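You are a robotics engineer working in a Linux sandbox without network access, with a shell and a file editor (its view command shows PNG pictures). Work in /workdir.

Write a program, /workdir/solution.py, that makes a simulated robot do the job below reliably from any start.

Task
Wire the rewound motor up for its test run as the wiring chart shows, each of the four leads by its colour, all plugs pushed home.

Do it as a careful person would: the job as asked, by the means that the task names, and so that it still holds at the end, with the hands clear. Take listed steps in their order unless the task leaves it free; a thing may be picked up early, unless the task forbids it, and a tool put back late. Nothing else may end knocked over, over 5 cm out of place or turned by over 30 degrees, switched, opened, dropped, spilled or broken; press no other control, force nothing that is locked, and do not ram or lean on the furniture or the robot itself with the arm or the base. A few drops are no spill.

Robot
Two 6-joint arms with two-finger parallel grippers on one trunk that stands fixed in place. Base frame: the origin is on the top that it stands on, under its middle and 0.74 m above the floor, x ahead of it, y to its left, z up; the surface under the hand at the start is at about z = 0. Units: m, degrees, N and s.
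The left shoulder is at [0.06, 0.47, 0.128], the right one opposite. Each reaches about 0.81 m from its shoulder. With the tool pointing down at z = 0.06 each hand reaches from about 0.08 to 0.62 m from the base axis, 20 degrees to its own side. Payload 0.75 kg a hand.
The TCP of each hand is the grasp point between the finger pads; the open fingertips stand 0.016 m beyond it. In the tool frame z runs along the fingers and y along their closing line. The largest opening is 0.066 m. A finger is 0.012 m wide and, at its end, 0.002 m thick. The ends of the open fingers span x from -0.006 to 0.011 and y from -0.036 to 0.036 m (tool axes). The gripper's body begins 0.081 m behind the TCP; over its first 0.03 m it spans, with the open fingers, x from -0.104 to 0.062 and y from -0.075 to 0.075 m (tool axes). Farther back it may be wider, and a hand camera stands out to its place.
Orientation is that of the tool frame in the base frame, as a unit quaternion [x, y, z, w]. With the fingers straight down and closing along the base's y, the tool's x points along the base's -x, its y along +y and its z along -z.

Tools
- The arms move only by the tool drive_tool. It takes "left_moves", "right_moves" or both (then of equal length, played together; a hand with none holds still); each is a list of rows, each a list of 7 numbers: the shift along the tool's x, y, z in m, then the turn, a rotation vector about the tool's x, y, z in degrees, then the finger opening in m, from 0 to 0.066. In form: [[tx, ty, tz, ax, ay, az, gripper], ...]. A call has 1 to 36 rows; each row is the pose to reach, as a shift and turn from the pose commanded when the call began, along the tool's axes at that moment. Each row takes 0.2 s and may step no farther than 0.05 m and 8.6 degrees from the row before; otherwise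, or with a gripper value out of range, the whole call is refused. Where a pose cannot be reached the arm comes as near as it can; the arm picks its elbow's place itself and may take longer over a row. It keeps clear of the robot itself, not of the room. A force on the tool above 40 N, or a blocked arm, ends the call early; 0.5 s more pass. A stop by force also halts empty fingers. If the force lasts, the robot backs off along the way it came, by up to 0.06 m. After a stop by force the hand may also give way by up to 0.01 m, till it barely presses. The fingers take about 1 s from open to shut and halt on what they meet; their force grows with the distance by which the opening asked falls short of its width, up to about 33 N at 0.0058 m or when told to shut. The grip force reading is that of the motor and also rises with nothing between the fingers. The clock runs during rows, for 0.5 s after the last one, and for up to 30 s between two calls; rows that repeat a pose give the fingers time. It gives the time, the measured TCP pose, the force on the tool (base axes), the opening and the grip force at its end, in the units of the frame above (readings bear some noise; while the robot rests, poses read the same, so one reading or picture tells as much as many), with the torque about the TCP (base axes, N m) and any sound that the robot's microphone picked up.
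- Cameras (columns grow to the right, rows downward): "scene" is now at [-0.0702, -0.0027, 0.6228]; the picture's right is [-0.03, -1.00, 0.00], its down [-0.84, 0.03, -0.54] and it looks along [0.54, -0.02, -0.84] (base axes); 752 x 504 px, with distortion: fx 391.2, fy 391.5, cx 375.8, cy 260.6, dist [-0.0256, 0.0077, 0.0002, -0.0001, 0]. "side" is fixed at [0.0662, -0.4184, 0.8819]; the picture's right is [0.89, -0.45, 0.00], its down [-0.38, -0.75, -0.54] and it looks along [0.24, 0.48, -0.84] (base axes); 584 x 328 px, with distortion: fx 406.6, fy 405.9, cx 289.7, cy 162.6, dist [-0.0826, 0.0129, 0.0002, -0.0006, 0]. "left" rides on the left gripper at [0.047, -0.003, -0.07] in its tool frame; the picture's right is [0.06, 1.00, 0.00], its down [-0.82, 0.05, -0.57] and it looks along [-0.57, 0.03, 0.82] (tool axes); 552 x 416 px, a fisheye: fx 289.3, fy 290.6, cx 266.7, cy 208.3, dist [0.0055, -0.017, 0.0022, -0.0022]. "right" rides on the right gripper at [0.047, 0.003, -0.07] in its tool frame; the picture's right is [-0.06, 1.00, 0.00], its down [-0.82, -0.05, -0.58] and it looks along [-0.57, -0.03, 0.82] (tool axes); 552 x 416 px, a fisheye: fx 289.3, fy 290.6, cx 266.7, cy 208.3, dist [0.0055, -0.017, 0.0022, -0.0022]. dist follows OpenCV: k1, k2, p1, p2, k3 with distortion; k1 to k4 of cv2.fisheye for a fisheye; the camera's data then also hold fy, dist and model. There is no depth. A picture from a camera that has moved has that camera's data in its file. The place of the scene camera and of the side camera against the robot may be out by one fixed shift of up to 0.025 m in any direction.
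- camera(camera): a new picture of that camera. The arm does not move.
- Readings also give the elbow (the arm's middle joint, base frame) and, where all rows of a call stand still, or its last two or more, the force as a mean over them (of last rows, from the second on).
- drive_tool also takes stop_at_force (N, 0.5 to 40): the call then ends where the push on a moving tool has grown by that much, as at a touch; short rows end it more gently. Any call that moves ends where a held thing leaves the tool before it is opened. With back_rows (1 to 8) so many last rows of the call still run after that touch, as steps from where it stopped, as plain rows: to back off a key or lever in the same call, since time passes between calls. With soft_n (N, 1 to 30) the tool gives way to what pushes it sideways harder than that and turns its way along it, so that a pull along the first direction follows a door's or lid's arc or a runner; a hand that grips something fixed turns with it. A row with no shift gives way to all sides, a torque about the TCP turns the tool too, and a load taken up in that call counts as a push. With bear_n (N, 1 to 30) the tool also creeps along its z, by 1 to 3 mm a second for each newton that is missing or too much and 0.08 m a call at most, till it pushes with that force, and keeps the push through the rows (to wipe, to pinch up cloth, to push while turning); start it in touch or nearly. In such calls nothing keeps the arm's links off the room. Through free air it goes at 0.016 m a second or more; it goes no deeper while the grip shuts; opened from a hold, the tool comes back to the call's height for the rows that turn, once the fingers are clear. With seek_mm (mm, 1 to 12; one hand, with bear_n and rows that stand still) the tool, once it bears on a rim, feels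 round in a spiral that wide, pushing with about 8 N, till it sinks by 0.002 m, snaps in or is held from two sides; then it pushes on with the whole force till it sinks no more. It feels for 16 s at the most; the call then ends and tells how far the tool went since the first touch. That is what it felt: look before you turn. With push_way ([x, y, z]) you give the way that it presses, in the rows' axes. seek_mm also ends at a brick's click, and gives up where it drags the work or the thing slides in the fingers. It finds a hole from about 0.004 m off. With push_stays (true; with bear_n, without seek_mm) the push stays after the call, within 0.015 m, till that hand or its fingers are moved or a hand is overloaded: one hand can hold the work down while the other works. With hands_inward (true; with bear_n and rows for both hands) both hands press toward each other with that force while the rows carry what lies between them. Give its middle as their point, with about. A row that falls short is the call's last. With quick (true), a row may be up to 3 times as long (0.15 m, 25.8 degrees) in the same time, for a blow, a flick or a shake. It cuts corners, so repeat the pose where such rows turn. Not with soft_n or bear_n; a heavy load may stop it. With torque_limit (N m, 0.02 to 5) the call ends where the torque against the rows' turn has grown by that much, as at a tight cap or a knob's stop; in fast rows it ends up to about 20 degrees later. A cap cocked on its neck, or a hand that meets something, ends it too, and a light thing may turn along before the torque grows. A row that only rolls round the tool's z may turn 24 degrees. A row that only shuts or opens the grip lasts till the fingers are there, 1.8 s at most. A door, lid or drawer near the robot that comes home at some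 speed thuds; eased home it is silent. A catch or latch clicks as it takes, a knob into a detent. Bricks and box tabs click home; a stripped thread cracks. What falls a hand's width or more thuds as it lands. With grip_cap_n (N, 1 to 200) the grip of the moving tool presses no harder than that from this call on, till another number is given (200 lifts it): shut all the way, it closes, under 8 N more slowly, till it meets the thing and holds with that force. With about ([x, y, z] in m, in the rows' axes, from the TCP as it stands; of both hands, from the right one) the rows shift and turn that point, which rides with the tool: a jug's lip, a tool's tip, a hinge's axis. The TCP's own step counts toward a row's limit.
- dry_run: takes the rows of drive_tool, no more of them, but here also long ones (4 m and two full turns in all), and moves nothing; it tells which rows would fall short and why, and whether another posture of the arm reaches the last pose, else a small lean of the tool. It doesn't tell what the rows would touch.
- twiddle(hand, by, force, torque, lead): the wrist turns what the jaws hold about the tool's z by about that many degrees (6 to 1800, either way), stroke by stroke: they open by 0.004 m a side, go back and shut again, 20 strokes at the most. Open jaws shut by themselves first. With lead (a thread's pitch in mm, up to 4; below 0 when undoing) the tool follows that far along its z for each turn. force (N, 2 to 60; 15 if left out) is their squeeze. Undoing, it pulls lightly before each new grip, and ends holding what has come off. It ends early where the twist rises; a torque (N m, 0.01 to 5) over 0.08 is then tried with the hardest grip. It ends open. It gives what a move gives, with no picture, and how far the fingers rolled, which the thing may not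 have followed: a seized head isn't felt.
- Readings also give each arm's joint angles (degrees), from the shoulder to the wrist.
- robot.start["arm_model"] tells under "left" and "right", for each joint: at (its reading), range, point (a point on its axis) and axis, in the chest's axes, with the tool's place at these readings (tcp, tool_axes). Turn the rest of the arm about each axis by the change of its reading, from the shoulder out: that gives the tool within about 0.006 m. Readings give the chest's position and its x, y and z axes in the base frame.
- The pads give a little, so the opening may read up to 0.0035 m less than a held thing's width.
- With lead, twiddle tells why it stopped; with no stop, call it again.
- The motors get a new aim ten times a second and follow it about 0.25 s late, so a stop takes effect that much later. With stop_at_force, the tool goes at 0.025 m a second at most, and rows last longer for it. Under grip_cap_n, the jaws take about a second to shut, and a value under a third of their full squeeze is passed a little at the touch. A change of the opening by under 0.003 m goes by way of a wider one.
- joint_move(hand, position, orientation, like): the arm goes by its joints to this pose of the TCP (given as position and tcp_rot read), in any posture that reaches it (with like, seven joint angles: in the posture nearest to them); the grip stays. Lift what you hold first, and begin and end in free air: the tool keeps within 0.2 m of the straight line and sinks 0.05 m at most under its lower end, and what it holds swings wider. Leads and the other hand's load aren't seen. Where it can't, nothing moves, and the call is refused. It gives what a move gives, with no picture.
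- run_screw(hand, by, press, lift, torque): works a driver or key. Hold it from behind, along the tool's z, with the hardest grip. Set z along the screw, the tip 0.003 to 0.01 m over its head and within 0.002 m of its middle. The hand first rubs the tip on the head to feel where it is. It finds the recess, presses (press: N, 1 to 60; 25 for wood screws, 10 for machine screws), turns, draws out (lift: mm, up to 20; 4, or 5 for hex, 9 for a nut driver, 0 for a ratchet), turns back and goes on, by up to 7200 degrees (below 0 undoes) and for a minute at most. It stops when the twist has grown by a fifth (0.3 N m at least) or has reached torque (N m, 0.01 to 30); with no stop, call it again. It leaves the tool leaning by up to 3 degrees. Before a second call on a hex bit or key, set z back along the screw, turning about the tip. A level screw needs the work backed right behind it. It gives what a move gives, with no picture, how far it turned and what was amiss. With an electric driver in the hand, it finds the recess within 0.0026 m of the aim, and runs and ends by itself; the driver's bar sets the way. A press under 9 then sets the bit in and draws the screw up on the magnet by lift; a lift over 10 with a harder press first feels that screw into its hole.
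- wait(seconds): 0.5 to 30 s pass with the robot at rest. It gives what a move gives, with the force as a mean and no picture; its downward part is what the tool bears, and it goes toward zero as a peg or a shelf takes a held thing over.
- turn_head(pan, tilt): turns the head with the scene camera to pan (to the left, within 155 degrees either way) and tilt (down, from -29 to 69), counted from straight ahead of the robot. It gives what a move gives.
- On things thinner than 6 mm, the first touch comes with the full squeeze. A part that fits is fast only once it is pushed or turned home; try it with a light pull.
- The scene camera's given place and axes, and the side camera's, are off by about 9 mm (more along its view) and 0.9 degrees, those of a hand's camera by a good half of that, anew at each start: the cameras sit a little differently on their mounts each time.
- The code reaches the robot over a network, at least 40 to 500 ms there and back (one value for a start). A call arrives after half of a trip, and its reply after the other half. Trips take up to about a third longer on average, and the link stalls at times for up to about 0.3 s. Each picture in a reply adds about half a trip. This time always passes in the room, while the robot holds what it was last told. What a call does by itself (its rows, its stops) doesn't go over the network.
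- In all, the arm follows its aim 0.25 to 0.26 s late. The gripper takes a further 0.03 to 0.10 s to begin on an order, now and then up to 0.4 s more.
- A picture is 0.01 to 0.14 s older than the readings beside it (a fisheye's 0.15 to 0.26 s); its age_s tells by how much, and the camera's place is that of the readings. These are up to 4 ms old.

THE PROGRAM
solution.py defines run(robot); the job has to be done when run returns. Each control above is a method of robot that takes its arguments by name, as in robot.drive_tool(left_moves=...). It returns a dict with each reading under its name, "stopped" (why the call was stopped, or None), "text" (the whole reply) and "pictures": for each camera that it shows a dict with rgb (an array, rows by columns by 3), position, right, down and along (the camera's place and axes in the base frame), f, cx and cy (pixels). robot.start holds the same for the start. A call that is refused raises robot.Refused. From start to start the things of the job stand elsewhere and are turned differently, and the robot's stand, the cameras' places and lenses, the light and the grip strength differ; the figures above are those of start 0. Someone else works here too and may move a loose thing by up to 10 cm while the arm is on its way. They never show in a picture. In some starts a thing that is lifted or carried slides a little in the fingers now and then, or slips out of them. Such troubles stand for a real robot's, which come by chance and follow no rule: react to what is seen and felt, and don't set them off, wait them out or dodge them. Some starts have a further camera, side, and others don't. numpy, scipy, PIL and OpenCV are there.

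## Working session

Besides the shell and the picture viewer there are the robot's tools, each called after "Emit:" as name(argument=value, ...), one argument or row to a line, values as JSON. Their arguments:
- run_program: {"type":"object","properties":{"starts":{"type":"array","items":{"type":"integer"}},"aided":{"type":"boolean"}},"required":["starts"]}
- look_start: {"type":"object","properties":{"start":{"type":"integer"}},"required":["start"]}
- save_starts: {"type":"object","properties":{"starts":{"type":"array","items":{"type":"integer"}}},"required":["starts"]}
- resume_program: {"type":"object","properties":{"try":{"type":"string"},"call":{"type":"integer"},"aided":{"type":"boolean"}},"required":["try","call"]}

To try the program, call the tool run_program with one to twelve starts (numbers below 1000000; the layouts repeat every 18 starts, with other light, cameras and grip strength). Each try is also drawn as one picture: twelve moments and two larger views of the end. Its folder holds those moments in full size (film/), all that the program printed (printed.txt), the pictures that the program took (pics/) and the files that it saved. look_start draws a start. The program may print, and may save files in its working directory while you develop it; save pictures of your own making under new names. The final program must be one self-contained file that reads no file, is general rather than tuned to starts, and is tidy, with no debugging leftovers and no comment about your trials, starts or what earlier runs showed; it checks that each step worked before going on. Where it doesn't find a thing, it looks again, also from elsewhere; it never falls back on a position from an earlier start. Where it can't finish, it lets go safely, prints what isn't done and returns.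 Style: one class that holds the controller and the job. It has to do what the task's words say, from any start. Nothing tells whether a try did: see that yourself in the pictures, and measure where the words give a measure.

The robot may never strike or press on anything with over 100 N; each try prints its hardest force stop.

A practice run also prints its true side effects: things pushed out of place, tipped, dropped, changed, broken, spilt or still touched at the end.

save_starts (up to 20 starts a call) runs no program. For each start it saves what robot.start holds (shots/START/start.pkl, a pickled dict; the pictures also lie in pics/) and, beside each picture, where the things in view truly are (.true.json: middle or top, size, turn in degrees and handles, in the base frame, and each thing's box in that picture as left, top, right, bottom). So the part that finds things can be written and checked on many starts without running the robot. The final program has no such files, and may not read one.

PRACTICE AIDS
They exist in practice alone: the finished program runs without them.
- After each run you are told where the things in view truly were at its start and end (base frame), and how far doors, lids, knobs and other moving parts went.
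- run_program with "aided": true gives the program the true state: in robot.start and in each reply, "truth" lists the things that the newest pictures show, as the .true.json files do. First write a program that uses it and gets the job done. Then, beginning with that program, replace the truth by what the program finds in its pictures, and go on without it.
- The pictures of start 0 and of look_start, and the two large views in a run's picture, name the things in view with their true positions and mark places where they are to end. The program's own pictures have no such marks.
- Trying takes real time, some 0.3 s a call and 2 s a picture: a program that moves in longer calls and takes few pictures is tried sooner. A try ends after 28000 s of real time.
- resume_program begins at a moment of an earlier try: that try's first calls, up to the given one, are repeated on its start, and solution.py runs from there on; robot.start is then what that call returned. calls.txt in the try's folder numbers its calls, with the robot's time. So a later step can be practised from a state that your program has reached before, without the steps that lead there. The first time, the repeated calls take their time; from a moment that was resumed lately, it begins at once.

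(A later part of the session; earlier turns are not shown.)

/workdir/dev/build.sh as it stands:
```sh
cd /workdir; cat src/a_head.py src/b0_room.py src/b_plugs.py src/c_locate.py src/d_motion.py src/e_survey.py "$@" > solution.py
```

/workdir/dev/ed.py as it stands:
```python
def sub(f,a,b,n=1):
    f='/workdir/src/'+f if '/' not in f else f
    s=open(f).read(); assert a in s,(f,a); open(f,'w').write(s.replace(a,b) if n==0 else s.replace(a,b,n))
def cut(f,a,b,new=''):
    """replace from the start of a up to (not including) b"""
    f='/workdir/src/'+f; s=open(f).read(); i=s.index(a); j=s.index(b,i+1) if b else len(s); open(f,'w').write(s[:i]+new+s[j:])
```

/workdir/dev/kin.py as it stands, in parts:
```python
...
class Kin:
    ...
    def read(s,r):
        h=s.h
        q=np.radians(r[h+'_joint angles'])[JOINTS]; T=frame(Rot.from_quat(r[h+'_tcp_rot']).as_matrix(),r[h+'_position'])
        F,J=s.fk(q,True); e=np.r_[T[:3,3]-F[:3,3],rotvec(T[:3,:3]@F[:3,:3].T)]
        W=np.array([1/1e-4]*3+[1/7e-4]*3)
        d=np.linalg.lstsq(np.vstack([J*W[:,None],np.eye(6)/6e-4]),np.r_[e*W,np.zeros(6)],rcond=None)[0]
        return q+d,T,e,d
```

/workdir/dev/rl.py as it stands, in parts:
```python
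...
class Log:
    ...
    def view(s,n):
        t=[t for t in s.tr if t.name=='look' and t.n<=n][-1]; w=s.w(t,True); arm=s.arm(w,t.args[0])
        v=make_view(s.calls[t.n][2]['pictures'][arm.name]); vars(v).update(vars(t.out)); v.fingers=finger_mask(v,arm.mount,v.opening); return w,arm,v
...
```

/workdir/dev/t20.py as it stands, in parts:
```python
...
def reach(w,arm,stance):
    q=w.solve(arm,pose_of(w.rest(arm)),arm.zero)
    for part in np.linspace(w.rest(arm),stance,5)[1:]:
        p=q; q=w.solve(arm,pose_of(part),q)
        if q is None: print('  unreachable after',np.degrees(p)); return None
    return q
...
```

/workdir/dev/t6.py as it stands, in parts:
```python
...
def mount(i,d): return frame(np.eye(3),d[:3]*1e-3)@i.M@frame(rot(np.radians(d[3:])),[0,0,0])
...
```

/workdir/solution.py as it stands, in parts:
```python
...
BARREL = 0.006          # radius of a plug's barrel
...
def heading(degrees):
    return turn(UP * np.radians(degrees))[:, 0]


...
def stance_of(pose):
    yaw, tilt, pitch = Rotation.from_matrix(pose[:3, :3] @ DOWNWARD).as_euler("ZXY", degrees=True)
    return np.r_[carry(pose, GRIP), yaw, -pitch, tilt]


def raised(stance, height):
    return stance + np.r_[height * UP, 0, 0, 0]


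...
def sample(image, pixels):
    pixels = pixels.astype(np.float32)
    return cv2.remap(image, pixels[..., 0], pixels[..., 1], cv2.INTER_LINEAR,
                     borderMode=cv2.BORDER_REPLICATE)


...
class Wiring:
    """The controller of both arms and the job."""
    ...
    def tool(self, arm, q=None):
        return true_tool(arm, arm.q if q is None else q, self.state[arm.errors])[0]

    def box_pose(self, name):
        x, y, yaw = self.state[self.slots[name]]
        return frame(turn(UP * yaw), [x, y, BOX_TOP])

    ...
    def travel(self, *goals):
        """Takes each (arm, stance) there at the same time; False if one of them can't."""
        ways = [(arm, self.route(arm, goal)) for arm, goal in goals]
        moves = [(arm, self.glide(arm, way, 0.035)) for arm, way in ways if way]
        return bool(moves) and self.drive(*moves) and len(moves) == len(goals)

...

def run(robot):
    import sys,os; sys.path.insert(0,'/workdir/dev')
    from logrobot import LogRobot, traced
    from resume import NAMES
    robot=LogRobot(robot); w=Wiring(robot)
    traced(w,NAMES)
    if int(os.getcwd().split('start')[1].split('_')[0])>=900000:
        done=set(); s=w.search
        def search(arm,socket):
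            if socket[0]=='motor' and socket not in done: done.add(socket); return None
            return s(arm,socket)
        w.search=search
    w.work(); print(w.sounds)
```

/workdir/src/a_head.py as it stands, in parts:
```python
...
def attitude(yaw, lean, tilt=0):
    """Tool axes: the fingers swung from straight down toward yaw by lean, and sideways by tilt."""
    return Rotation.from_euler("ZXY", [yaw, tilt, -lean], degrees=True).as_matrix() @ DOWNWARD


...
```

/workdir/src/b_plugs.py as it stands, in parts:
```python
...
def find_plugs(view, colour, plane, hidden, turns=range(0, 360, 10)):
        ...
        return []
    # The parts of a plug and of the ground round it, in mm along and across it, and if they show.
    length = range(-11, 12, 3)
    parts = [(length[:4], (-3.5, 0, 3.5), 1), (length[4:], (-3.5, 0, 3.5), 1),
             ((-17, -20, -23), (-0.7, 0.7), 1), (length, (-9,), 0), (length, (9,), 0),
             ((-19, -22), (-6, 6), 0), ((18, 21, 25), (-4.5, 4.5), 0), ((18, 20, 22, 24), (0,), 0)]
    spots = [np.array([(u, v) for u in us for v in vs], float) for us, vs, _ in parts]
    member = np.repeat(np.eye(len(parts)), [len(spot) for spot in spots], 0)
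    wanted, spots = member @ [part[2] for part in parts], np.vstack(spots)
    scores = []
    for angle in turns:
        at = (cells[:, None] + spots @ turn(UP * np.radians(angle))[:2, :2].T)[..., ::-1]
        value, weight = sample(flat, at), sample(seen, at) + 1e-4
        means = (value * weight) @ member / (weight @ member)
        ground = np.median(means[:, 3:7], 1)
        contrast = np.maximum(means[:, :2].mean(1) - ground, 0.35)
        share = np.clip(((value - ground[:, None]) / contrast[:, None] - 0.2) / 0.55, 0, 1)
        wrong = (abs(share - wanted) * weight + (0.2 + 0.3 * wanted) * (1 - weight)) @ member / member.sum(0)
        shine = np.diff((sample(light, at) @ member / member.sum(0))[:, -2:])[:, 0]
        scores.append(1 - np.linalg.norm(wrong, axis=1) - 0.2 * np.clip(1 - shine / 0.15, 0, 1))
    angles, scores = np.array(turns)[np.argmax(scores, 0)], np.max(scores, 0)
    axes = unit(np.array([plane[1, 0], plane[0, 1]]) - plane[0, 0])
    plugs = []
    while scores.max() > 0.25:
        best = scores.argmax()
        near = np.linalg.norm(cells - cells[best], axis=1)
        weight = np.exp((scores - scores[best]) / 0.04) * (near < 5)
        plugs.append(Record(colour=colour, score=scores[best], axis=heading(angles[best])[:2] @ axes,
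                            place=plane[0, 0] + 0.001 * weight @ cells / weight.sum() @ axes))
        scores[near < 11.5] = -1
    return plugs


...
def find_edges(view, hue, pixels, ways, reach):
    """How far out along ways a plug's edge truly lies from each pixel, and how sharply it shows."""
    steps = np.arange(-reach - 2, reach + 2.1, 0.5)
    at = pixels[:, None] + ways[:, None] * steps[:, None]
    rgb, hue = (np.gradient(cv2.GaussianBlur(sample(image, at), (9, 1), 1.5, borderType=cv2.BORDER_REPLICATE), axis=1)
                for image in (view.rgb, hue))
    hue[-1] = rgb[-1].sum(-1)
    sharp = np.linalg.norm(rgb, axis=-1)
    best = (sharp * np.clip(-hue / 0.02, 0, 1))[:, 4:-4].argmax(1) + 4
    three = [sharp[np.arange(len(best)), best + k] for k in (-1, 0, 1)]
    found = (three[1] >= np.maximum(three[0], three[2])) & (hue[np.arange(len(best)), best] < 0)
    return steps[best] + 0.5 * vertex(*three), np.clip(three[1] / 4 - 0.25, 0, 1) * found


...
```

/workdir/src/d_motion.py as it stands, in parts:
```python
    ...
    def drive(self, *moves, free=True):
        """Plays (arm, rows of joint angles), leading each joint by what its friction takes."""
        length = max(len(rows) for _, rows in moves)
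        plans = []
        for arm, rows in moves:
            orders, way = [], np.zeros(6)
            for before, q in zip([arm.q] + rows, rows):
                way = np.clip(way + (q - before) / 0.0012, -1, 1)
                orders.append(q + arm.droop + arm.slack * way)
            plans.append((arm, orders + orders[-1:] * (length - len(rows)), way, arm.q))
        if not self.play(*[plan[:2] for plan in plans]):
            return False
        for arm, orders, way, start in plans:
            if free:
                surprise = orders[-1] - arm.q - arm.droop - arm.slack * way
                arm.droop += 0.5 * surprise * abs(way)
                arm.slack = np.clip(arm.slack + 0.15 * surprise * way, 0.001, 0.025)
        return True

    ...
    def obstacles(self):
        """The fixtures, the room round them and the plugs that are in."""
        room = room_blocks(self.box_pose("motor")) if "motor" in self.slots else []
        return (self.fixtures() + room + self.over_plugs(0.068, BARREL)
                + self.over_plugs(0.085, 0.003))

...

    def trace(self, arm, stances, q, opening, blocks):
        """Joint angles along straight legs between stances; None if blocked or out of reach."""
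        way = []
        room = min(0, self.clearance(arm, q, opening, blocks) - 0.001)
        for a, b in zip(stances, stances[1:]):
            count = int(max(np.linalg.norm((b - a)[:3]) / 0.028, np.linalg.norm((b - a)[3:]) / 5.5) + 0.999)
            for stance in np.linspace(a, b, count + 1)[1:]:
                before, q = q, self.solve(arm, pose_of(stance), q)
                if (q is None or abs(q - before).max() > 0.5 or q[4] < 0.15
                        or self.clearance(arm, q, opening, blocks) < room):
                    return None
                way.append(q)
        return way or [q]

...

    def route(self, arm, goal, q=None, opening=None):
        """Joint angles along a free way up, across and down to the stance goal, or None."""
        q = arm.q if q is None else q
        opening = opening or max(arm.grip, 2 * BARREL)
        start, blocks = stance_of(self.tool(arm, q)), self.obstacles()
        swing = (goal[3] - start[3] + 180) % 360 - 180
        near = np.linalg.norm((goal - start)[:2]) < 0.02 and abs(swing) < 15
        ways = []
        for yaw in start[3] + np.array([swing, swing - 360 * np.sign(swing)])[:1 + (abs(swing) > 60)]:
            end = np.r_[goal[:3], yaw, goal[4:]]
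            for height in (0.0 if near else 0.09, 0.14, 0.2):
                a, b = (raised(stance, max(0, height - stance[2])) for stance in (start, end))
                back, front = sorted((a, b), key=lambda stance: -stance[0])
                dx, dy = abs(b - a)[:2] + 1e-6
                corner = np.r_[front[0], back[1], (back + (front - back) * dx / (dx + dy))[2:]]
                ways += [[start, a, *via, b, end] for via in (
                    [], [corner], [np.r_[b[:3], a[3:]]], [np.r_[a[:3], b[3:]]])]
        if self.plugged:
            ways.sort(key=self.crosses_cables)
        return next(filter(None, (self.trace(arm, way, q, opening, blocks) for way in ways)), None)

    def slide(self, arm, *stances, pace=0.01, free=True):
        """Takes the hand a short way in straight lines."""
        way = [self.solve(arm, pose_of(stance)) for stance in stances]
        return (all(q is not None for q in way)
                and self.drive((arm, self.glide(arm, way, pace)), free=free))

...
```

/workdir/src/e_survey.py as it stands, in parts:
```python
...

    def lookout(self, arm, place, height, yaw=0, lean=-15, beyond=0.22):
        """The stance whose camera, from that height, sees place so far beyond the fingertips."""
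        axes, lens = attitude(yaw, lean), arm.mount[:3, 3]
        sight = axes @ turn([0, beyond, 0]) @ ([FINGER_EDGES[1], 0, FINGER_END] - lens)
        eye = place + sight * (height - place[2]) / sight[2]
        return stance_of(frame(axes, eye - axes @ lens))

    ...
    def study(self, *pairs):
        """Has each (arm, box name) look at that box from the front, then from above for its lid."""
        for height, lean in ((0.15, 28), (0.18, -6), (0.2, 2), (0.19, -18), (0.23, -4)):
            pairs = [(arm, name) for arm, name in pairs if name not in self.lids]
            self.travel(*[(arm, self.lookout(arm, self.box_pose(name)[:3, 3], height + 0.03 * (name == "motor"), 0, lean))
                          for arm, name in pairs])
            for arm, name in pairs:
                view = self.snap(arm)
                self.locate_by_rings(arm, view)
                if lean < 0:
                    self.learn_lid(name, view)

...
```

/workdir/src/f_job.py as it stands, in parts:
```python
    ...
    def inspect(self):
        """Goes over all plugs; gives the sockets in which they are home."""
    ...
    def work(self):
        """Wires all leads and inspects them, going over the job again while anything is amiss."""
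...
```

```bash
cd /workdir && cat src/f_job.py
```

```text
    # ---------------------------------------------------------------------------- finding plugs

    def lying_plugs(self, view, colour, middle, reach):
        """The plugs of that colour which a picture shows on the bench within reach of a place."""
        steps = np.arange(-reach, reach, 0.001)
        hidden = np.maximum(view.fingers, block_mask(view, self.fixtures(), BARREL))
        found = find_plugs(view, colour, grid(middle[0] + steps, middle[1] + steps, BARREL), hidden)
        plugs = []
        for plug in (fit_lying(view, guess) for guess in found[:4]):
            known = any(np.linalg.norm(seen.place - plug.place) < 0.012
                        and seen.axis @ plug.axis > 0.95 for seen in self.last_seen[colour])
            if plug.score + min(plug.agree.mean(), 0.93) > (0.9 if known else 1.38):
                plugs.append(plug)
        return plugs

    def scan(self, arm, middle, reach):
        """Looks for the loose plugs on this arm's side within reach of a place."""
        view = self.look(arm)
        self.in_sight = [plug for colour in LEADS[arm.name]
                         for plug in self.lying_plugs(view, colour, middle, reach)]
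        for colour in LEADS[arm.name]:
            plugs = [plug for plug in self.in_sight if plug.colour == colour]
            if len(plugs) >= len(self.last_seen[colour]):
                self.last_seen[colour] = plugs

    def search(self, arm, socket):
        """Looks from one place after another for a grasp on a plug for that socket."""
        places = [plug.place for plug in self.last_seen[socket[1]][:1]]
        places += [np.array([x, arm.side * y, 0]) for x, y in (
            (0.18, 0.29), (0.3, 0.34), (0.15, 0.15), (0.42, 0.33), (0.2, 0.41), (0.13, 0.03))]
        for place in places:
            arm.grip = OPEN
            if any(self.travel((arm, self.lookout(arm, place, 0.29, 0, lean, 0.12)))
                   for lean in (-20, -8)):
                self.scan(arm, place + [0.04, 0, 0], 0.25)
                grasp = self.choose_grasp(arm, socket)
                if grasp:
                    return grasp
        return None

    def held_plug(self, arm, held, fresh=False):
        """Looks how the plug lies in the fingers; None if it isn't seen there."""
        view = self.look(arm)
        view = Record(**{**vars(view), "pose": arm.mount})
        if not fresh:
            return find_slide(view, held, 0.0001, 6)
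        seen = find_slide(view, held, 0.0004, 4)
        return seen and find_swing(view, seen)

    # ------------------------------------------------------------------------- planning a grasp

    def room_in(self, arm, stance, opening, blocks):
        """The clearance of an arm in a stance, reached from its resting posture."""
        q = EASY
        for part in np.linspace(self.rest(arm), stance, 5):
            q = self.solve(arm, pose_of(part), q)
            if q is None or q[4] < 0.2:
                return -1
        return self.clearance(arm, q, opening, blocks)

    def over(self, arm, plug, lean, tilt=0):
        """The stance that has a lying plug between the pads, with the hand over its cable."""
        yaw = (bearing(-plug.axis) + arm.side * 45 + 180) % 360 - 180 - arm.side * 45
        return np.r_[(plug.place - 0.001 * plug.axis)[:2], plug.place[2] - 0.0005, yaw, -lean, tilt]

    def tries(self, place):
        return sum(np.linalg.norm(tried - place) < 0.015 for tried in self.tried)

    def plan_grasp(self, arm, plug, socket):
        """The best way to take a plug up for that socket, or None."""
        blocks = self.obstacles() + [plug_block(near) for near in self.in_sight if near is not plug]
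        options = [(abs(lean - 35) + 2 * abs(tilt) + 8 * (opening < 0.024), lean, tilt, opening)
                   for lean in (35, 30, 25, 20, 15, 0) for tilt in (0, 10, -10, 20, -20, 30, -30)
                   for opening in (0.026, 0.018)]
        for cost, lean, tilt, opening in sorted(options):
            stance = self.over(arm, plug, lean, tilt)
            if self.room_in(arm, clear_of_bench(stance, opening), opening, blocks) > 0.0005:
                cost += 500 * np.linalg.norm(plug.place - self.socket(*socket))
                return Record(plug=plug, stance=stance, opening=opening,
                              cost=cost + 30 * self.tries(plug.place))
        return None

    def choose_grasp(self, arm, socket):
        """The best grasp on a plug in sight that belongs in that socket, or None."""
        grasps = [self.plan_grasp(arm, plug, socket) for plug in self.in_sight
                  if plug.colour == socket[1] and self.tries(plug.place) < 3]
        return min(filter(None, grasps), key=lambda grasp: grasp.cost, default=None)

    def free_spots(self, arm, colour):
        """Plugs as they could be laid down, the best first: within the lead's reach, not yet
        tried, and with room for the hand whichever way the cable then swings them."""
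        box = self.box_pose(next(iter(CHART[colour])))[:3, 3]
        anchors = [self.socket(*socket) for socket in self.plugged if socket[1] == colour]
        blocks = self.obstacles() + [plug_block(plug, 0.15)
                                     for plugs in self.last_seen.values() for plug in plugs]
        spots = []
        for ahead, aside in ((0.03, 0.18), (-0.04, 0.17), (-0.1, 0.13), (-0.14, 0.08),
                             (0.05, 0.14), (0.02, 0.22), (-0.13, 0), (-0.12, -0.06)):
            place = box + [ahead, arm.side * aside, BARREL - BOX_TOP]
            stretch = max([0.21] + [np.linalg.norm(anchor - place) for anchor in anchors])
            ways = [Record(colour=colour, place=place, axis=-heading(arm.side * yaw))
                    for yaw in (-30, 0, -70, 30, -110)]
            roomy = [way for way in ways
                     if self.room_in(arm, self.over(arm, way, 20), 0.03, blocks) > 0]
            spots.append((roomy or ways)[0])
            spots[-1].score = len(roomy) - 50 * stretch - 2 * self.tries(place) - 9 * (not roomy)
        return sorted(spots, key=lambda spot: -spot.score)

    # --------------------------------------------------------------- picking up and laying down

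    def holding(self, arm):
        return arm.grip == 0 and self.opening(arm) > 0.008

    def pick(self, arm, grasp, socket):
        """Closes in on a plug, looking on the way, and lifts it; gives how it lies in the hand."""
        for height, opening, reach in ((0.06, 0.045, 0.13), (0.02, None, 0.07)):
            arm.grip, place = opening or grasp.opening, grasp.plug.place
            if not self.travel((arm, raised(grasp.stance, height))):
                self.tried.append(place)
                return None
            self.scan(arm, place, reach)
            grasp = self.choose_grasp(arm, socket)
            if not grasp:
                self.tried.append(place)
                return None
        plug = grasp.plug
        self.tried.append(plug.place)
        if not self.pinch(arm, grasp):
            self.let_go(arm, 0.02, 0, 0.04)
            return None
        to_tool = inverse(self.tool(arm))
        held = Record(colour=plug.colour, place=carry(to_tool, plug.place) * [1, 0, 1],
                      axis=unit(to_tool[:3, :3] @ plug.axis * [1, 0, 1]))
        self.last_seen[plug.colour] = [other for other in self.last_seen[plug.colour]
                                       if np.linalg.norm(other.place - plug.place) > 0.012]
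        self.slide(arm, raised(grasp.stance, 0.035))
        return self.examine(arm, held)

    def examine(self, arm, held):
        """How a lifted plug lies in the hand; one that isn't held well is laid down again."""
        seen = self.holding(arm) and self.held_plug(arm, held, fresh=True)
        if seen and held_firmly(seen):
            return seen
        self.lay_down(arm, seen or held)
        return None

    def pinch(self, arm, grasp):
        """Lowers the fingers to the bench on both sides of a plug and shuts them on it."""
        arm.grip = grasp.opening
        if not self.travel((arm, raised(grasp.stance, 0.016))):
            return False
        self.settle(arm, pose_of(raised(grasp.stance, 0.015)), GRIP, [0.0012, 0.0012, 0.004], 4)
        self.slide(arm, raised(clear_of_bench(grasp.stance, arm.grip), 0.002), pace=0.005)
        if stance_of(self.tool(arm))[2] > clear_of_bench(grasp.stance, arm.grip)[2] + 0.007:
            return False
        self.set_grip(arm, 0.015)
        low = clear_of_bench(grasp.stance, 2 * BARREL)
        for _ in range(2):
            self.slide(arm, low, free=False)
            if stance_of(self.tool(arm))[2] < low[2] + 0.001:
                break
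        return (self.set_grip(arm, 0) or self.set_grip(arm, 0)) and self.holding(arm)

    def let_go(self, arm, opening, distance, height):
        """Opens the fingers and draws the hand back and up."""
        self.set_grip(arm, opening) or self.set_grip(arm, opening)
        self.slide(arm, backed(stance_of(self.tool(arm)), distance, height))

    def lay_down(self, arm, held):
        """Lays a plug that is still in the hand on a free spot of the bench."""
        if self.holding(arm):
            spot = self.free_spots(arm, held.colour)[0]
            stance = self.over(arm, spot, np.clip(90 - lean_of(held), 0, 30))
            if self.travel((arm, raised(stance, 0.03))):
                self.slide(arm, raised(stance, 0.005), free=False)
            self.last_seen[held.colour].insert(0, spot)
        self.let_go(arm, 0.026, 0, 0.05)

    # ------------------------------------------------------------------------ putting a plug in

    def seat_stance(self, held, socket, yaw):
        """The stance in which a held plug is upright and home in a socket."""
        lean = min(lean_of(held), 77)
        reach = attitude(yaw, lean) @ (tip_of(held) - GRIP)
        return np.r_[self.socket(*socket) - PIN * UP - reach, yaw, lean, 0]

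    def plan_seat(self, arm, held, socket):
        """The yaw that leaves the hand most room at a socket, or None if there is none."""
        best, most = None, -0.002
        blocks = self.obstacles()
        for swing in (-8, 0, -16, -20, -24, 10, -32, -40, 20, 30):
            yaw = bearing(self.box_pose(socket[0])[:3, 0]) + arm.side * swing
            seat = self.seat_stance(held, socket, yaw)
            room = min(self.room_in(arm, raised(seat, 0.003), 0.019, blocks),
                       self.room_in(arm, hovering(seat), 0.019, blocks) - 0.003)
            if room > most + 0.0002:
                best, most = yaw, room
            if most > 0.003:
                break
        return best

    def bear(self, arm, held, stance, force, way=-1):
        """Moves a held plug a step down (or up), with the joints loaded to press it straight down.

        Gives how far its tip is then off that stance, and the force that is left on it.
        """
        q = self.solve(arm, pose_of(stance))
        q = arm.q if q is None else q
        pose, jacobian, _ = chain(arm, q)
        levers = jacobian.T @ np.r_[UP, np.cross(pose[:3, :3] @ tip_of(held), UP)]
        ways = np.clip(np.linalg.solve(jacobian, np.r_[way * UP, 0, 0, 0]) / 0.3, -1, 1)
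        self.play((arm, [q + arm.droop + arm.slack * ways - force * levers / STIFFNESS] * 2))
        miss = carry(self.tool(arm), tip_of(held)) - carry(pose_of(stance), tip_of(held))
        return miss, force + miss[2] / (levers @ (levers / STIFFNESS))

    def push(self, arm, held, seat, short):
        """Presses a held plug down from so far short of its seat till it snaps home or sticks.

        False if it hasn't got well into the hole.
        """
        snaps, force = self.sounds.count("snap"), 0
        aim = raised(seat, short)
        for _ in range(35):
            miss, force = self.bear(arm, held, aim, force + (0.6 if short > PIN else 1.5))
            short = aim[2] + miss[2] - seat[2]
            if short > PIN - 0.001:
                aim[:2] -= 0.7 * (aim[:2] + miss[:2] - seat[:2])
            aim[2] += miss[2] - 0.0007
            if self.sounds.count("snap") > snaps:
                self.bear(arm, held, aim, max(force + 3, 9))
                short = 0
                break
            limit = 7.5 if short > PIN - 0.004 else 18
            if force > limit or short < -0.005 or not self.holding(arm):
                break
        if short > 0.6 * PIN:
            return False
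        self.bear(arm, held, aim, 1)
        return True

    def enter(self, arm, held, socket, yaw):
        """Feels for the hole with a held plug, which may be swung more than it seems to be."""
        flat = np.clip(0.2 * (lean_of(held) - 58), -1, 2)   # a flat view makes the pin seem farther
        for swing in (0, -4, 4, 0, -8, 8):
            guess = slipped(held, 0, swing + flat)
            seat = self.seat_stance(guess, socket, yaw)
            self.slide(arm, raised(seat, PIN + 0.007))
            if not self.holding(arm):
                return False
            if self.push(arm, guess, seat, PIN + 0.005):
                return True
            self.slide(arm, raised(seat, PIN + 0.012), free=False)
        return False

    def plug_in(self, arm, held, socket):
        """Carries a held plug to its socket and pushes it in; False if it didn't go in."""
        yaw = self.plan_seat(arm, held, socket)
        if yaw is None:
            return False
        if not self.travel((arm, hovering(self.seat_stance(held, socket, yaw)))):
            return False
        return self.insert(arm, self.held_plug(arm, held) or held, socket, yaw)

    def insert(self, arm, held, socket, yaw):
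        """Takes a last look from just above the socket, pushes the plug in and lets it go."""
        self.slide(arm, raised(self.seat_stance(held, socket, yaw), PIN + 0.014))
        held = self.held_plug(arm, held) or held
        if not (held_firmly(held) and self.enter(arm, held, socket, yaw)):
            return False
        self.plugged.add(socket)
        self.let_go(arm, 0.02, 0.04, 0.02)
        return True

    # ------------------------------------------------------------------------ plugs that are in

    def take_hold(self, arm, socket):
        """Grips the plug that stands in a socket: how it is held, its seat, and how far short."""
        axis = turn(np.radians(55) * SIDEWAYS) @ UP
        held = Record(colour=socket[1], place=GRIP + 0.001 * axis, axis=axis)
        yaw, arm.grip = self.plan_seat(arm, held, socket) or 0, 0.024
        if not self.travel((arm, backed(self.seat_stance(held, socket, yaw), 0.04, 0.025))):
            return None
        view = self.look(arm)
        short = standing_plug(view, socket[1], self.socket(*socket)) or 0
        seat = self.seat_stance(held, socket, yaw)
        self.slide(arm, backed(seat, 0.016, short + 0.005), raised(seat, short))
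        self.settle(arm, pose_of(raised(seat, short)), GRIP, [0.001] * 3, 3)
        self.set_grip(arm, 0)
        if self.holding(arm):
            return held, seat, short
        self.plugged.discard(socket)
        self.let_go(arm, 0.02, 0.04, 0.02)
        return None

    def press_home(self, arm, socket):
        """Takes a new hold of a plug that may not be home, and pushes it again."""
        hold = self.take_hold(arm, socket)
        if hold:
            held, seat, short = hold
            self.push(arm, held, seat, min(short, 0.008))
            self.let_go(arm, 0.02, 0.04, 0.02)

    def unplug(self, arm, socket):
        """Pulls the plug out of a socket; gives how it lies in the hand, or None."""
        hold = self.take_hold(arm, socket)
        if not hold:
            return None
        (held, seat, short), force = hold, 0
        for _ in range(20):
            miss, force = self.bear(arm, held, raised(seat, short + 0.002), force - 1.5, way=1)
            short += 0.002 + miss[2]
            if short > PIN or force < -25 or not self.holding(arm):
                break
        if short < PIN or not self.holding(arm):
            self.let_go(arm, 0.02, 0.04, 0.02)
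            return None
        self.plugged.discard(socket)
        self.slide(arm, raised(seat, 0.05))
        return held

    def hoist(self, arm, held):
        """Lifts a lead by one plug till the other hangs free, and lands that on a free spot.

        Gives how the first plug then lies in the hand, or None.
        """
        self.last_seen[held.colour] = []
        start, blocks = stance_of(self.tool(arm)), self.obstacles()
        spots = self.free_spots(arm, held.colour)[:4]
        for height, spot, lean, swing in product((0.44, 0.39), spots, (35, 20, 50), (-15, -30, 0)):
            above = np.r_[spot.place[:2], height, arm.side * swing, lean, 0]
            landed = np.r_[(0.85 * above + 0.15 * start)[:2], 0.22, above[3], -10, 0]
            stances = [start, np.r_[start[:2], height, start[3], lean + 10, 0], above, landed]
            way = self.trace(arm, stances, arm.q, 2 * BARREL, blocks)
            if way:
                self.drive((arm, self.glide(arm, way, 0.015)))
                self.last_seen[held.colour] = [spot]
                self.tried.append(spot.place)
                return self.examine(arm, held)
        return held

    def reseat(self, arm, socket):
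        """Takes a plug out, rakes the socket clear to the front with its pin, and puts it back."""
        held = self.unplug(arm, socket)
        if not held:
            return
        yaw, blocks = stance_of(self.tool(arm))[3], self.obstacles()
        low = raised(self.seat_stance(held, socket, yaw), PIN + 0.001)
        rake = [backed(low, distance, -drop) - [0, 0, 0, 0, hook, 0] for distance, drop, hook in (
            (-0.009, 0, -12), (0.03, 0, 10), (0.055, 0.003, 20), (0.08, 0.012, 28))]
        while len(rake) > 2 and self.room_in(arm, rake[-1], 2 * BARREL, blocks) < 0:
            rake.pop()
        self.slide(arm, raised(rake[0], 0.06), *rake, raised(rake[-1], 0.05), raised(low, 0.04),
                   pace=0.006)
        if not self.insert(arm, held, socket, yaw):
            self.lay_down(arm, held)

    def shortfall(self, arm, socket):
        """How far short of home the plug in a socket shows to be; None if no view tells."""
        found = []
        for swing, height, lean in ((-15, 0.05, 42), (-35, 0.07, 28), (10, 0.06, 32), (0, 0.1, 15)):
            arm.grip = 0.03
            stance = np.r_[self.socket(*socket), arm.side * swing, lean, 0]
            if self.travel((arm, backed(stance, 0.05, height))):
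                view = self.look(arm)
                short = standing_plug(view, socket[1], self.socket(*socket))
                found += [] if short is None else [short]
            if len(found) == 2 or min(found, default=1) < HOME:
                break
        return min(found, default=None)

    def secure(self, arm, socket):
        """Makes sure that the plug in a socket is home; False if it isn't in the end.

        One that stands short is pressed again. If that doesn't help, a cable may be caught under
        it, so it is put in afresh. One that is hidden counts as home once it has been pressed.
        """
        for pressed in (False, True, False, True, False):
            if socket not in self.plugged:
                return False
            short = self.shortfall(arm, socket)
            if pressed if short is None else short < HOME:
                return True
            if pressed:
                self.reseat(arm, socket)
            else:
                self.press_home(arm, socket)
        return False

    # ---------------------------------------------------------------------------------- the job

    def wire(self, arm, colour):
        """Gets both plugs of a lead into their sockets."""
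        sockets = [(box, colour) for box in CHART[colour]]
        self.tried = []
        for _ in range(10):
            free = [socket for socket in sockets if socket not in self.plugged]
            if not free:
                return
            socket = free[0]
            grasp = self.search(arm, socket)
            if grasp:
                held = self.pick(arm, grasp, socket)
            elif len(free) == 1:
                held, socket = self.unplug(arm, sockets[socket == sockets[0]]), sockets[0]
                held = held and self.hoist(arm, held)
            else:
                return
            if held and not self.plug_in(arm, held, socket):
                self.lay_down(arm, held)
            self.secure(arm, socket)

    def inspect(self):
        """Goes over all plugs; gives the sockets in which they are home."""
        home = set()
        for arm in reversed(self.arms):
            home |= {socket for socket in sorted(self.plugged)
                     if socket[1] in LEADS[arm.name] and self.secure(arm, socket)}
            self.stand_back(arm)
        return home

    def work(self):
        """Wires all leads and inspects them, going over the job again while anything is amiss."""
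        home = set()
        for _ in range(4 if self.survey() else 0):
            for arm, other in (self.arms, reversed(self.arms)):
                self.stand_back(other)
                for colour in LEADS[arm.name]:
                    self.wire(arm, colour)
            pops = self.sounds.count("pop")
            home = self.inspect()
            if len(home) == 2 * len(CHART) and self.sounds.count("pop") == pops:
                print("All four leads are wired as the chart shows, and all plugs are home.")
                return
        for arm in self.arms:
            self.stand_back(arm)
        for colour, sockets in CHART.items():
            for box, name in sockets.items():
                if (box, colour) not in home:
                    print(f"Not done: the {colour} lead is not home in {name} on the {box}.")
```

```bash
cd /workdir/dev && python3 notes.py 024 -b 2>&1 | cut -c1-260 | head -90
```

```text
# 024_start72
56  sup red ok ; 60? 62? 64? 68? 70? 72? 74? 78? 80? 82? 84? 88? 90? 92? 94? 96? 98? 100? 102? 116 unplug from 102 ('supply', 'red')
120 hoist from 116 
145  sup red ok ; 160 held_plug [ 2.9 -0.  10.4] l88.1 a0 -> [ 2.9  0.  11. ] l89.0 a8
164 lay_down from 160 
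178 held_plug [ 3.3  0.  10.7] l88.6 a0 -> [ 3.   0.1 11.7] l89.5 a8
182 lay_down from 178 
195 held_plug [ 4.2  0.  11. ] l88.5 a0 -> [ 3.6  0.1 11.6] l89.5 a8
199 lay_down from 195 
212 held_plug [ 3.1 -0.  11.4] l88.9 a0 -> [ 2.6  0.1 12.2] l89.5 a8
216 lay_down from 212 
218? 220? 222? 224? 226? 228? 230? 245 unplug from 230 ('supply', 'red')
249 hoist from 245 
274  sup red ok ; 312  sup black ok ; 341 push False  [ 1.   1.4 12.8]/4
352 push False  [ 0.7 -0.3 12.1]/4
371  mot black ok ; 411 push True snap [ 1.6 -0.2 -2.2]/13
413  cap yellow ok ; 449  mot yellow ok ; 487  cap blue ok ; 502 held_plug [ 3.1 -0.  10.7] l88.7 a0 -> [ 3.5 -0.1 10.1] l73.3 a9
515 push False  [ 0.7  0.4 13.1]/4
527 push False  [ 0.3  0.2 13.8]/6
547  mot blue ok ; 600  mot red ok ; 
# 024_start74
58  sup red ok ; 95  mot red ok ; 136  sup black ok ; 151 held_plug [ 3.1  0.  11.3] l89.6 a0 -> [ 4.1  0.2 11.7] l75.5 a8
166 push False  [ 0.3 -0.7 15.2]/6
178 push False  [-0.2 -1.5 14.7]/5
190 push False  [-0.2 -0.4 15. ]/6
201 push False  [ 0.1 -0.8 16. ]/5
213 push False  [ 0.4 -0.7 15. ]/6
225 push False  [ 0.9 -0.5 15.1]/6
226  mot black FAILED ; 231 lay_down from 226 
268  mot black ok ; 307  cap yellow ok ; 343  mot yellow ok ; 383  cap blue ok ; 420  mot blue ok ; 443 shortfall ('supply', 'black') None calls 8
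459 push True  [-0.   0.1 -0.4]/17
461 press_home from 443 ('supply', 'black')

# 024_start75
59  sup red ok ; 76 held_plug [ 3.4  0.  12.4] l90.5 a0 -> [ 4.7  0.3 11.8] l92.2 a7
81 lay_down from 76 
117  mot red ok ; 158 push True  [ 0.9 -0.2  2.3]/17
160  sup black ok ; 164 shortfall ('supply', 'black') 3.6 calls 4
180 push True  [-0.3 -0.2  2.3]/16
182 press_home from 164 ('supply', 'black')
186 shortfall ('supply', 'black') 3.8 calls 4
196 unplug from 186 ('supply', 'black')
220 reseat from 186 
250 push False  [ 1.3 -0.5 12.5]/4
260 push False  [ 1.  -0.3 12.9]/4
278  mot black ok ; 315  cap yellow ok ; 328 pinch False [,161.,-248.,,7.,40.5,-30.,,0.,] off[-0.2 -0.2 -0.2] w7.0
344 held_plug [ 2.9  0.  11.3] l61.0 a0 -> [-5.  -0.   8.4] l61.0 a11
348 lay_down from 344 
376 push False  [ 0.2 -0.3 12.4]/5
392  mot yellow ok ; 431  cap blue ok ; 446 held_plug [ 3.3  0.  11.6] l75.8 a0 -> [ 3.3  0.  10.9] l58.8 a11
467  mot blue ok ; 480 shortfall ('motor', 'black') 1.0 calls 2

# 024_start76
59  sup red ok ; 72 pinch True [208.,266.,6.,-24.9,-15.,-20.,] off[ 0.1 -0.1  1.3] w10.8
74 held_plug [ 2.9  0.  13. ] l74.2 a0 -> [ 2.3  0.2 12.1] l57.3 a10
99  mot red ok ; 103? 142  sup black ok ; 175 push False  [ 0.1 -0.8 12.8]/5
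186 push False  [ 0.6  0.4 12.5]/5
196 push False  [ 0.9  0.  13.5]/5
207 push False  [ 0.3 -0.3 13.4]/5
218 push False  [ 0.6 -2.2 11.7]/4
228 push False  [ 0.4  0.3 13.8]/4
229  mot black FAILED ; 234 lay_down from 229 
271  mot black ok ; 310  cap yellow ok ; 346  mot yellow ok ; 386  cap blue ok ; 401 held_plug [ 3.8  0.  11.2] l88.0 a0 -> [ 4.5 -0.1 12.1] l73.9 a8
415 push False  [ 1.1  0.1 12.2]/4
426 push False  [-0.2  0.3 12. ]/4
436 push False  [ 0.1  1.  12.1]/4
447 push False  [ 1.1 -0.7 12.2]/4
458 push False  [ 0.3  0.3 11.3]/5
478 push True  [2.2 0.9 3.1]/18
480  mot blue ok ; 484 shortfall ('motor', 'blue') 4.6 calls 4
500 press_home from 484 ('motor', 'blue')
508 travel FAILED [176.   2.  90.  15.  42.   0.]no route

# 024_start77
60  sup red ok ; 95  mot red ok ; 133  sup black ok ; 137? 172  mot black ok ; 211  cap yellow ok ; 248  mot yellow ok ; 290  cap blue ok ; 305 held_plug [ 3.7 -0.  12.1] l69.2 a0 -> None
309 lay_down from 305 
345  mot blue ok ; 
# 024_start78
59 push True snap [ 1.4 -0.  -0.3]/14
61  sup red ok ; 79 held_plug [ 3.   0.  12.1] l88.8 a0 -> [ 3.9  0.1 12.1] l90.9 a6
83 lay_down from 79 
120  mot red ok ; 159  sup black ok ; 189 push False  [ 0.8  0.2 13.2]/4
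199 push False  [ 1.  -0.8 13.7]/4
216  mot black ok ; 255  cap yellow ok ; 294  mot yellow ok ; 335  cap blue ok ; 350 held_plug [ 3.6 -0.  12.2] l90.3 a0 -> [ 5.3  0.1 11.7] l91.3 a6
354 lay_down from 350 
393  mot blue ok ; 
# 024_start79
59  sup red ok ; 75 held_plug [ 4.1  0.  12.7] l59.0 a0 -> [ 3.8 -0.1 12. ] l45.1 a10
96  mot red ok ; 137 push True  [ 0.8 -0.2  2.8]/17
139  sup black ok ; 143 shortfall ('supply', 'black') 2.8 calls 4
```

```bash
cd /workdir && cp -r src /tmp/src_backup_024 && cd dev && cat ed.py && python3 - <<'EOF'
from ed import *
import inspect
print(inspect.getsource(sub))
EOF
cat lint.py
```

```text
def sub(f,a,b,n=1):
    f='/workdir/src/'+f if '/' not in f else f
    s=open(f).read(); assert a in s,(f,a); open(f,'w').write(s.replace(a,b) if n==0 else s.replace(a,b,n))
def cut(f,a,b,new=''):
    """replace from the start of a up to (not including) b"""
    f='/workdir/src/'+f; s=open(f).read(); i=s.index(a); j=s.index(b,i+1) if b else len(s); open(f,'w').write(s[:i]+new+s[j:])
def sub(f,a,b,n=1):
    f='/workdir/src/'+f if '/' not in f else f
    s=open(f).read(); assert a in s,(f,a); open(f,'w').write(s.replace(a,b) if n==0 else s.replace(a,b,n))

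import ast,builtins,sys
src=open('/workdir/solution.py').read(); t=ast.parse(src)
names={n.id for n in ast.walk(t) if isinstance(n,ast.Name) and isinstance(n.ctx,ast.Store)}|{n.arg for n in ast.walk(t) if isinstance(n,ast.arg)}
defs={n.name for n in ast.walk(t) if isinstance(n,(ast.FunctionDef,ast.ClassDef))}
imp={(a.asname or a.name) for n in ast.walk(t) if isinstance(n,(ast.Import,ast.ImportFrom)) for a in n.names}
used={n.id for n in ast.walk(t) if isinstance(n,ast.Name) and isinstance(n.ctx,ast.Load)}; attrs={n.attr for n in ast.walk(t) if isinstance(n,ast.Attribute)}
selfa={n.attr for n in ast.walk(t) if isinstance(n,ast.Attribute) and getattr(n.value,'id','')=='self' and isinstance(n.ctx,ast.Load)}; selfs={n.attr for n in ast.walk(t) if isinstance(n,ast.Attribute) and isinstance(n.ctx,ast.Store)}
print('undefined',used-names-defs-imp-set(dir(builtins)),selfa-defs-selfs,'unused',(defs|imp|names)-used-attrs-{'run','__init__','_'})
print('long',[i+1 for i,l in enumerate(src.split('\n')) if len(l)>100])
```

```bash
cd /workdir/dev && python3 notes.py 024 -b 2>&1 | cut -c1-220 | sed -n 90,200p | grep -v "push False"
```

```text
139  sup black ok ; 143 shortfall ('supply', 'black') 2.8 calls 4
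159 push True  [0.3 0.2 1.4]/18
161 press_home from 143 ('supply', 'black')
165 shortfall ('supply', 'black') 3.0 calls 4
174 unplug from 165 ('supply', 'black')
196 reseat from 165 
202? 206? 210? 212? 214? 216? 218? 220? 222? 224? 237 unplug from 224 ('supply', 'black')
241 hoist from 237 
354 push True  [ 3.3 -0.3  4.9]/16
356  mot black ok ; 362 shortfall ('motor', 'black') 6.0 calls 6
377 press_home from 362 ('motor', 'black')
417  cap yellow ok ; 431 pinch True [,352.,-299.,,4.,80.6,-15.,,0.,] off[3.7 2.  1. ] w10.7
455  mot yellow ok ; 493  cap blue ok ; 497? 536 push True  [0.4 0.5 6.5]/17
538  mot blue ok ; 542 shortfall ('motor', 'blue') 5.6 calls 4
558 press_home from 542 ('motor', 'blue')

# 024_start81
57  sup red ok ; 64? 68? 72? 74? 76? 78? 80? 82? 84? 86? 97 unplug from 86 ('supply', 'red')
101 hoist from 97 
360  mot yellow ok ; 402  cap blue ok ; 416 pinch False [,192.,-242.,,5.,,9.8,-35.,,0.,] off[0.6 0.3 0.3] w6.3
452  mot blue ok ; 
# 024_start82
58  sup red ok ; 63? 65? 67? 69? 71? 73? 75? 88 unplug from 75 ('supply', 'red')
92 hoist from 88 
116  sup red ok ; 154  mot red ok ; 192  sup black ok ; 230  mot black ok ; 269  cap yellow ok ; 305  mot yellow ok ; 345  cap blue ok ; 383  mot blue ok ; 400 shortfall ('supply', 'black') 1.0 calls 2
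404 shortfall ('supply', 'red') -0.4 calls 4

# 024_start83
16 travel FAILED [287. -64. 129.  -0.  -6.   0.]no route
55  sup red ok ; 91  mot red ok ; 130 push True  [ 0.6 -0.4  2.5]/17
132  sup black ok ; 136 shortfall ('supply', 'black') 2.8 calls 4
152 push True  [1.8 0.  2.1]/17
154 press_home from 136 ('supply', 'black')
158 shortfall ('supply', 'black') 2.8 calls 4
170 unplug from 158 ('supply', 'black')
175 held_plug [ 2.8  0.  12.6] l55.0 a0 -> [-1.9 -0.5  9.2] l55.0 a8
196 push True  [-0.5 -1.7 -2. ]/18
198 reseat from 158 
206 shortfall ('supply', 'black') None calls 8
215 press_home from 206 ('supply', 'black')
253 push True  [ 1.  -0.3  1.3]/16
255  sup black ok ; 259 shortfall ('supply', 'black') 3.6 calls 4
276 push True  [ 1.  -0.2  1.3]/18
278 press_home from 259 ('supply', 'black')
282 shortfall ('supply', 'black') 3.4 calls 4
293 unplug from 282 ('supply', 'black')
315 reseat from 282 
319? 319 travel FAILED [329. 349. 204.  -0. -20.   0.]no route
321? 323? 323 travel FAILED [449. 339. 204.  -0. -20.   0.]no route
323 travel FAILED [406. 339. 208.  -0.  -8.   0.]no route
323 travel FAILED [229. 419. 204.  -0. -20.   0.]no route
323 travel FAILED [186. 419. 208.  -0.  -8.   0.]no route
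325? 339 unplug from 325 ('supply', 'black')
343 hoist from 339 
365  sup black ok ; 402  mot black ok ; 418 held_plug [ 2.9  0.  10.2] l90.5 a0 -> [ 2.9 -0.1  9.4] l91.5 a7
422 lay_down from 418 
459  cap yellow ok ; 500  mot yellow ok ; 540  cap blue ok ; 544 shortfall ('capacitor', 'blue') 0.0 calls 4
579  mot blue ok ; 
# 024_start84
59 push True  [ 0.5 -0.1  1.1]/17
61  sup red ok ; 65 shortfall ('supply', 'red') 2.8 calls 4
79 push True  [1.  0.6 1.2]/16
81 press_home from 65 ('supply', 'red')
85 shortfall ('supply', 'red') 2.6 calls 4
95 unplug from 85 ('supply', 'red')
118 reseat from 85 
135 held_plug [ 1.2 -0.  13.2] l74.4 a0 -> [ 1.2  0.3 12.9] l60.1 a8
158  mot red ok ; 195  sup black ok ; 233  mot black ok ; 240? 242? 277  cap yellow ok ; 292 held_plug [ 2.9 -0.  11.2] l74.6 a0 -> [ 2.2  0.1 10.9] l61.6 a6
315 push True  [-0.2  0.1  4. ]/17
317  mot yellow ok ; 321 shortfall ('motor', 'yellow') 4.2 calls 4
336 press_home from 321 ('motor', 'yellow')
373  cap blue ok ; 381? 392 pinch True [,266.,-193.,,6.,57.1,0.,30.,] off[-0.2 -0.3  1.2] w8.6
394 held_plug [ 2.6 -0.  12.6] l91.4 a0 -> [ 3.2  0.1 12.6] l90.8 a7
398 lay_down from 394 
436  mot blue ok ; 
# 024_start88
57  sup red ok ; 99 push True snap [ 1.4 -0.5  2. ]/17
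101  mot red ok ; 141  sup black ok ; 178  mot black ok ; 217  cap yellow ok ; 255  mot yellow ok ; 294  cap blue ok ; 331  mot blue ok ; 339 travel FAILED [176.  -3.  90.  15.  42.   0.]no route
```

```bash
cd /workdir/dev && python3 - <<'EOF'
from ed import *
sub('b_plugs.py','''        wrong = (abs(share - wanted) * weight + (0.2 + 0.3 * wanted) * (1 - weight)) @ member / member.sum(0)
        shine = np.diff((sample(light, at) @ member / member.sum(0))[:, -2:])[:, 0]
''','''        wrong = (abs(share - wanted) * weight + (0.2 + 0.3 * wanted) * (1 - weight)) @ average
        shine = np.diff((sample(light, at) @ average)[:, -2:])[:, 0]
''')
sub('b_plugs.py','''    wanted, spots = member @ [part[2] for part in parts], np.vstack(spots)
''','''    wanted, spots = member @ [part[2] for part in parts], np.vstack(spots)
    average = member / member.sum(0)
''')
sub('b_plugs.py','''        plugs.append(Record(colour=colour, score=scores[best], axis=heading(angles[best])[:2] @ axes,
                            place=plane[0, 0] + 0.001 * weight @ cells / weight.sum() @ axes))
''','''        place = plane[0, 0] + 0.001 * weight @ cells / weight.sum() @ axes
        plugs.append(Record(colour=colour, score=scores[best], place=place,
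                            axis=heading(angles[best])[:2] @ axes))
''')
sub('b_plugs.py','''    rgb, hue = (np.gradient(cv2.GaussianBlur(sample(image, at), (9, 1), 1.5, borderType=cv2.BORDER_REPLICATE), axis=1)
                for image in (view.rgb, hue))
''','''    strips = [cv2.GaussianBlur(sample(image, at), (9, 1), 1.5, borderType=cv2.BORDER_REPLICATE)
              for image in (view.rgb, hue)]
    rgb, hue = (np.gradient(strip, axis=1) for strip in strips)
''')
sub('d_motion.py','''            plans.append((arm, orders + orders[-1:] * (length - len(rows)), way, arm.q))''','''            plans.append((arm, orders + orders[-1:] * (length - len(rows)), way))''')
sub('d_motion.py','''        for arm, orders, way, start in plans:
            if free:
                surprise''','''        if free:
            for arm, orders, way in plans:
                surprise''')
sub('d_motion.py','''            count = int(max(np.linalg.norm((b - a)[:3]) / 0.028, np.linalg.norm((b - a)[3:]) / 5.5) + 0.999)
''','''            far, swing = np.linalg.norm((b - a).reshape(2, 3), axis=1)
            count = int(max(far / 0.028, swing / 5.5) + 0.999)
''')
cut('d_motion.py','    def route(','    def slide(','''    def route(self, arm, goal):
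        """Joint angles along a free way up, across and down to the stance goal, or None."""
        start, blocks = stance_of(self.tool(arm)), self.obstacles()
        swing = (goal[3] - start[3] + 180) % 360 - 180
        near = np.linalg.norm((goal - start)[:2]) < 0.02 and abs(swing) < 15
        swings = [swing, swing - 360 * np.sign(swing)] if abs(swing) > 60 else [swing]
        ways = []
        for swing, height in product(swings, (0.0 if near else 0.09, 0.14, 0.2)):
            end = np.r_[goal[:3], start[3] + swing, goal[4:]]
            a, b = (raised(stance, max(0, height - stance[2])) for stance in (start, end))
            back, front = sorted((a, b), key=lambda stance: -stance[0])
            dx, dy = abs(b - a)[:2] + 1e-6
            corner = np.r_[front[0], back[1], (back + (front - back) * dx / (dx + dy))[2:]]
            ways += [[start, a, *via, b, end] for via in (
                [], [corner], [np.r_[b[:3], a[3:]]], [np.r_[a[:3], b[3:]]])]
        if self.plugged:
            ways.sort(key=self.crosses_cables)
        opening = max(arm.grip, 2 * BARREL)
        return next(filter(None, (self.trace(arm, way, opening, blocks) for way in ways)), None)

''')
sub('d_motion.py','''    def trace(self, arm, stances, q, opening, blocks):
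        """Joint angles along straight legs between stances; None if blocked or out of reach."""
        way = []
''','''    def trace(self, arm, stances, opening, blocks):
        """Joint angles along straight legs between stances; None if blocked or out of reach."""
        way, q = [], arm.q
''')
sub('f_job.py','self.trace(arm, stances, arm.q, 2 * BARREL, blocks)','self.trace(arm, stances, 2 * BARREL, blocks)')
open('/workdir/src/z_run.py','w').write('\n\ndef run(robot):\n    Wiring(robot).work()\n')
EOF
cd /workdir; grep -n "self.route(\|self.trace(" src/*.py; sh dev/build.sh src/f_job.py src/z_run.py; python3 dev/lint.py; python3 - <<'EOF'
import re
s=open('/workdir/solution.py').read()
for m in re.finditer(r'\n\n\n\n',s): print('4nl at line', s[:m.start()].count('\n')+1)
for m in re.finditer(r'[^\n]\n\n?(class |def |# ---)',s): print('few nl at line', s[:m.start()].count('\n')+1, repr(s[m.start()-20:m.end()+20]))
EOF
```

```text
src/d_motion.py:160:        return next(filter(None, (self.trace(arm, way, opening, blocks) for way in ways)), None)
src/d_motion.py:170:        ways = [(arm, self.route(arm, goal)) for arm, goal in goals]
src/f_job.py:334:            way = self.trace(arm, stances, 2 * BARREL, blocks)
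undefined set() set() unused {'tip'}
long [1126]
4nl at line 460
few nl at line 76 '------------ geometry\n\ndef unit(v):\n    return '
few nl at line 169 '---------- kinematics\n\ndef make_arm(start, name'
few nl at line 218 '------------ pictures\n\ndef make_view(picture):\n'
few nl at line 283 "he hand's own fingers\n\ndef finger_outline(side,"
few nl at line 350 '--- boxes and sockets\n\ndef find_rings(view):\n  '
few nl at line 464 '--- room for the hand\n\ndef block(pose, xs, ys, '
few nl at line 521 'e(-1, 3)\n\n\n@lru_cache\ndef hand_shape(opening):'
few nl at line 531 '--------------- plugs\n\ndef tint(view, colour):\n'
few nl at line 713 ' the hand: tool frame\n\ndef lean_of(held):\n    "'
```

```bash
cd /workdir/dev && python3 - <<'EOF'
from ed import *
sub('e_survey.py','''            self.travel(*[(arm, self.lookout(arm, self.box_pose(name)[:3, 3], height + 0.03 * (name == "motor"), 0, lean))
                          for arm, name in pairs])
''','''            self.travel(*[(arm, self.lookout(arm, self.box_pose(name)[:3, 3],
                                             height + 0.03 * (name == "motor"), lean))
                          for arm, name in pairs])
''')
sub('e_survey.py','def lookout(self, arm, place, height, yaw=0, lean=-15, beyond=0.22):','def lookout(self, arm, place, height, lean, beyond=0.22):')
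sub('e_survey.py','axes, lens = attitude(yaw, lean), arm.mount[:3, 3]','axes, lens = attitude(0, lean), arm.mount[:3, 3]')
sub('f_job.py','self.lookout(arm, place, 0.29, 0, lean, 0.12)','self.lookout(arm, place, 0.29, lean, 0.12)')
f='/workdir/src/a_head.py'; s=open(f).read().rstrip('\n')+'\n'; open(f,'w').write(s)
f='/workdir/src/b0_room.py'; s='\n\n'+open(f).read().lstrip('\n'); open(f,'w').write(s)
EOF
cd /workdir; grep -n "lookout(" src/*.py; sh dev/build.sh src/f_job.py src/z_run.py; python3 dev/lint.py; python3 -c "
s=open('/workdir/solution.py').read(); print('\n\n\n\n' in s, len(s.split('\n'))); print(s[-400:])"; grep -n "truth\|open(\|import " solution.py; python3 -m pyflakes solution.py 2>&1 | head; python3 -m pycodestyle --max-line-length=100 solution.py 2>&1 | head
```

```text
src/e_survey.py:3:    def lookout(self, arm, place, height, lean, beyond=0.22):
src/e_survey.py:42:            self.travel(*[(arm, self.lookout(arm, self.box_pose(name)[:3, 3],
src/f_job.py:34:            if any(self.travel((arm, self.lookout(arm, place, 0.29, lean, 0.12)))
undefined set() set() unused {'tip'}
long []
False 1589
chart shows, and all plugs are home.")
                return
        for arm in self.arms:
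            self.stand_back(arm)
        for colour, sockets in CHART.items():
            for box, name in sockets.items():
                if (box, colour) not in home:
                    print(f"Not done: the {colour} lead is not home in {name} on the {box}.")


def run(robot):
    Wiring(robot).work()

8:from functools import lru_cache
9:from itertools import product
10:from types import SimpleNamespace as Record
12:import cv2
13:import numpy as np
14:from scipy.optimize import least_squares
15:from scipy.spatial.transform import Rotation
python3.13: No module named pyflakes
python3.13: No module named pycodestyle
```

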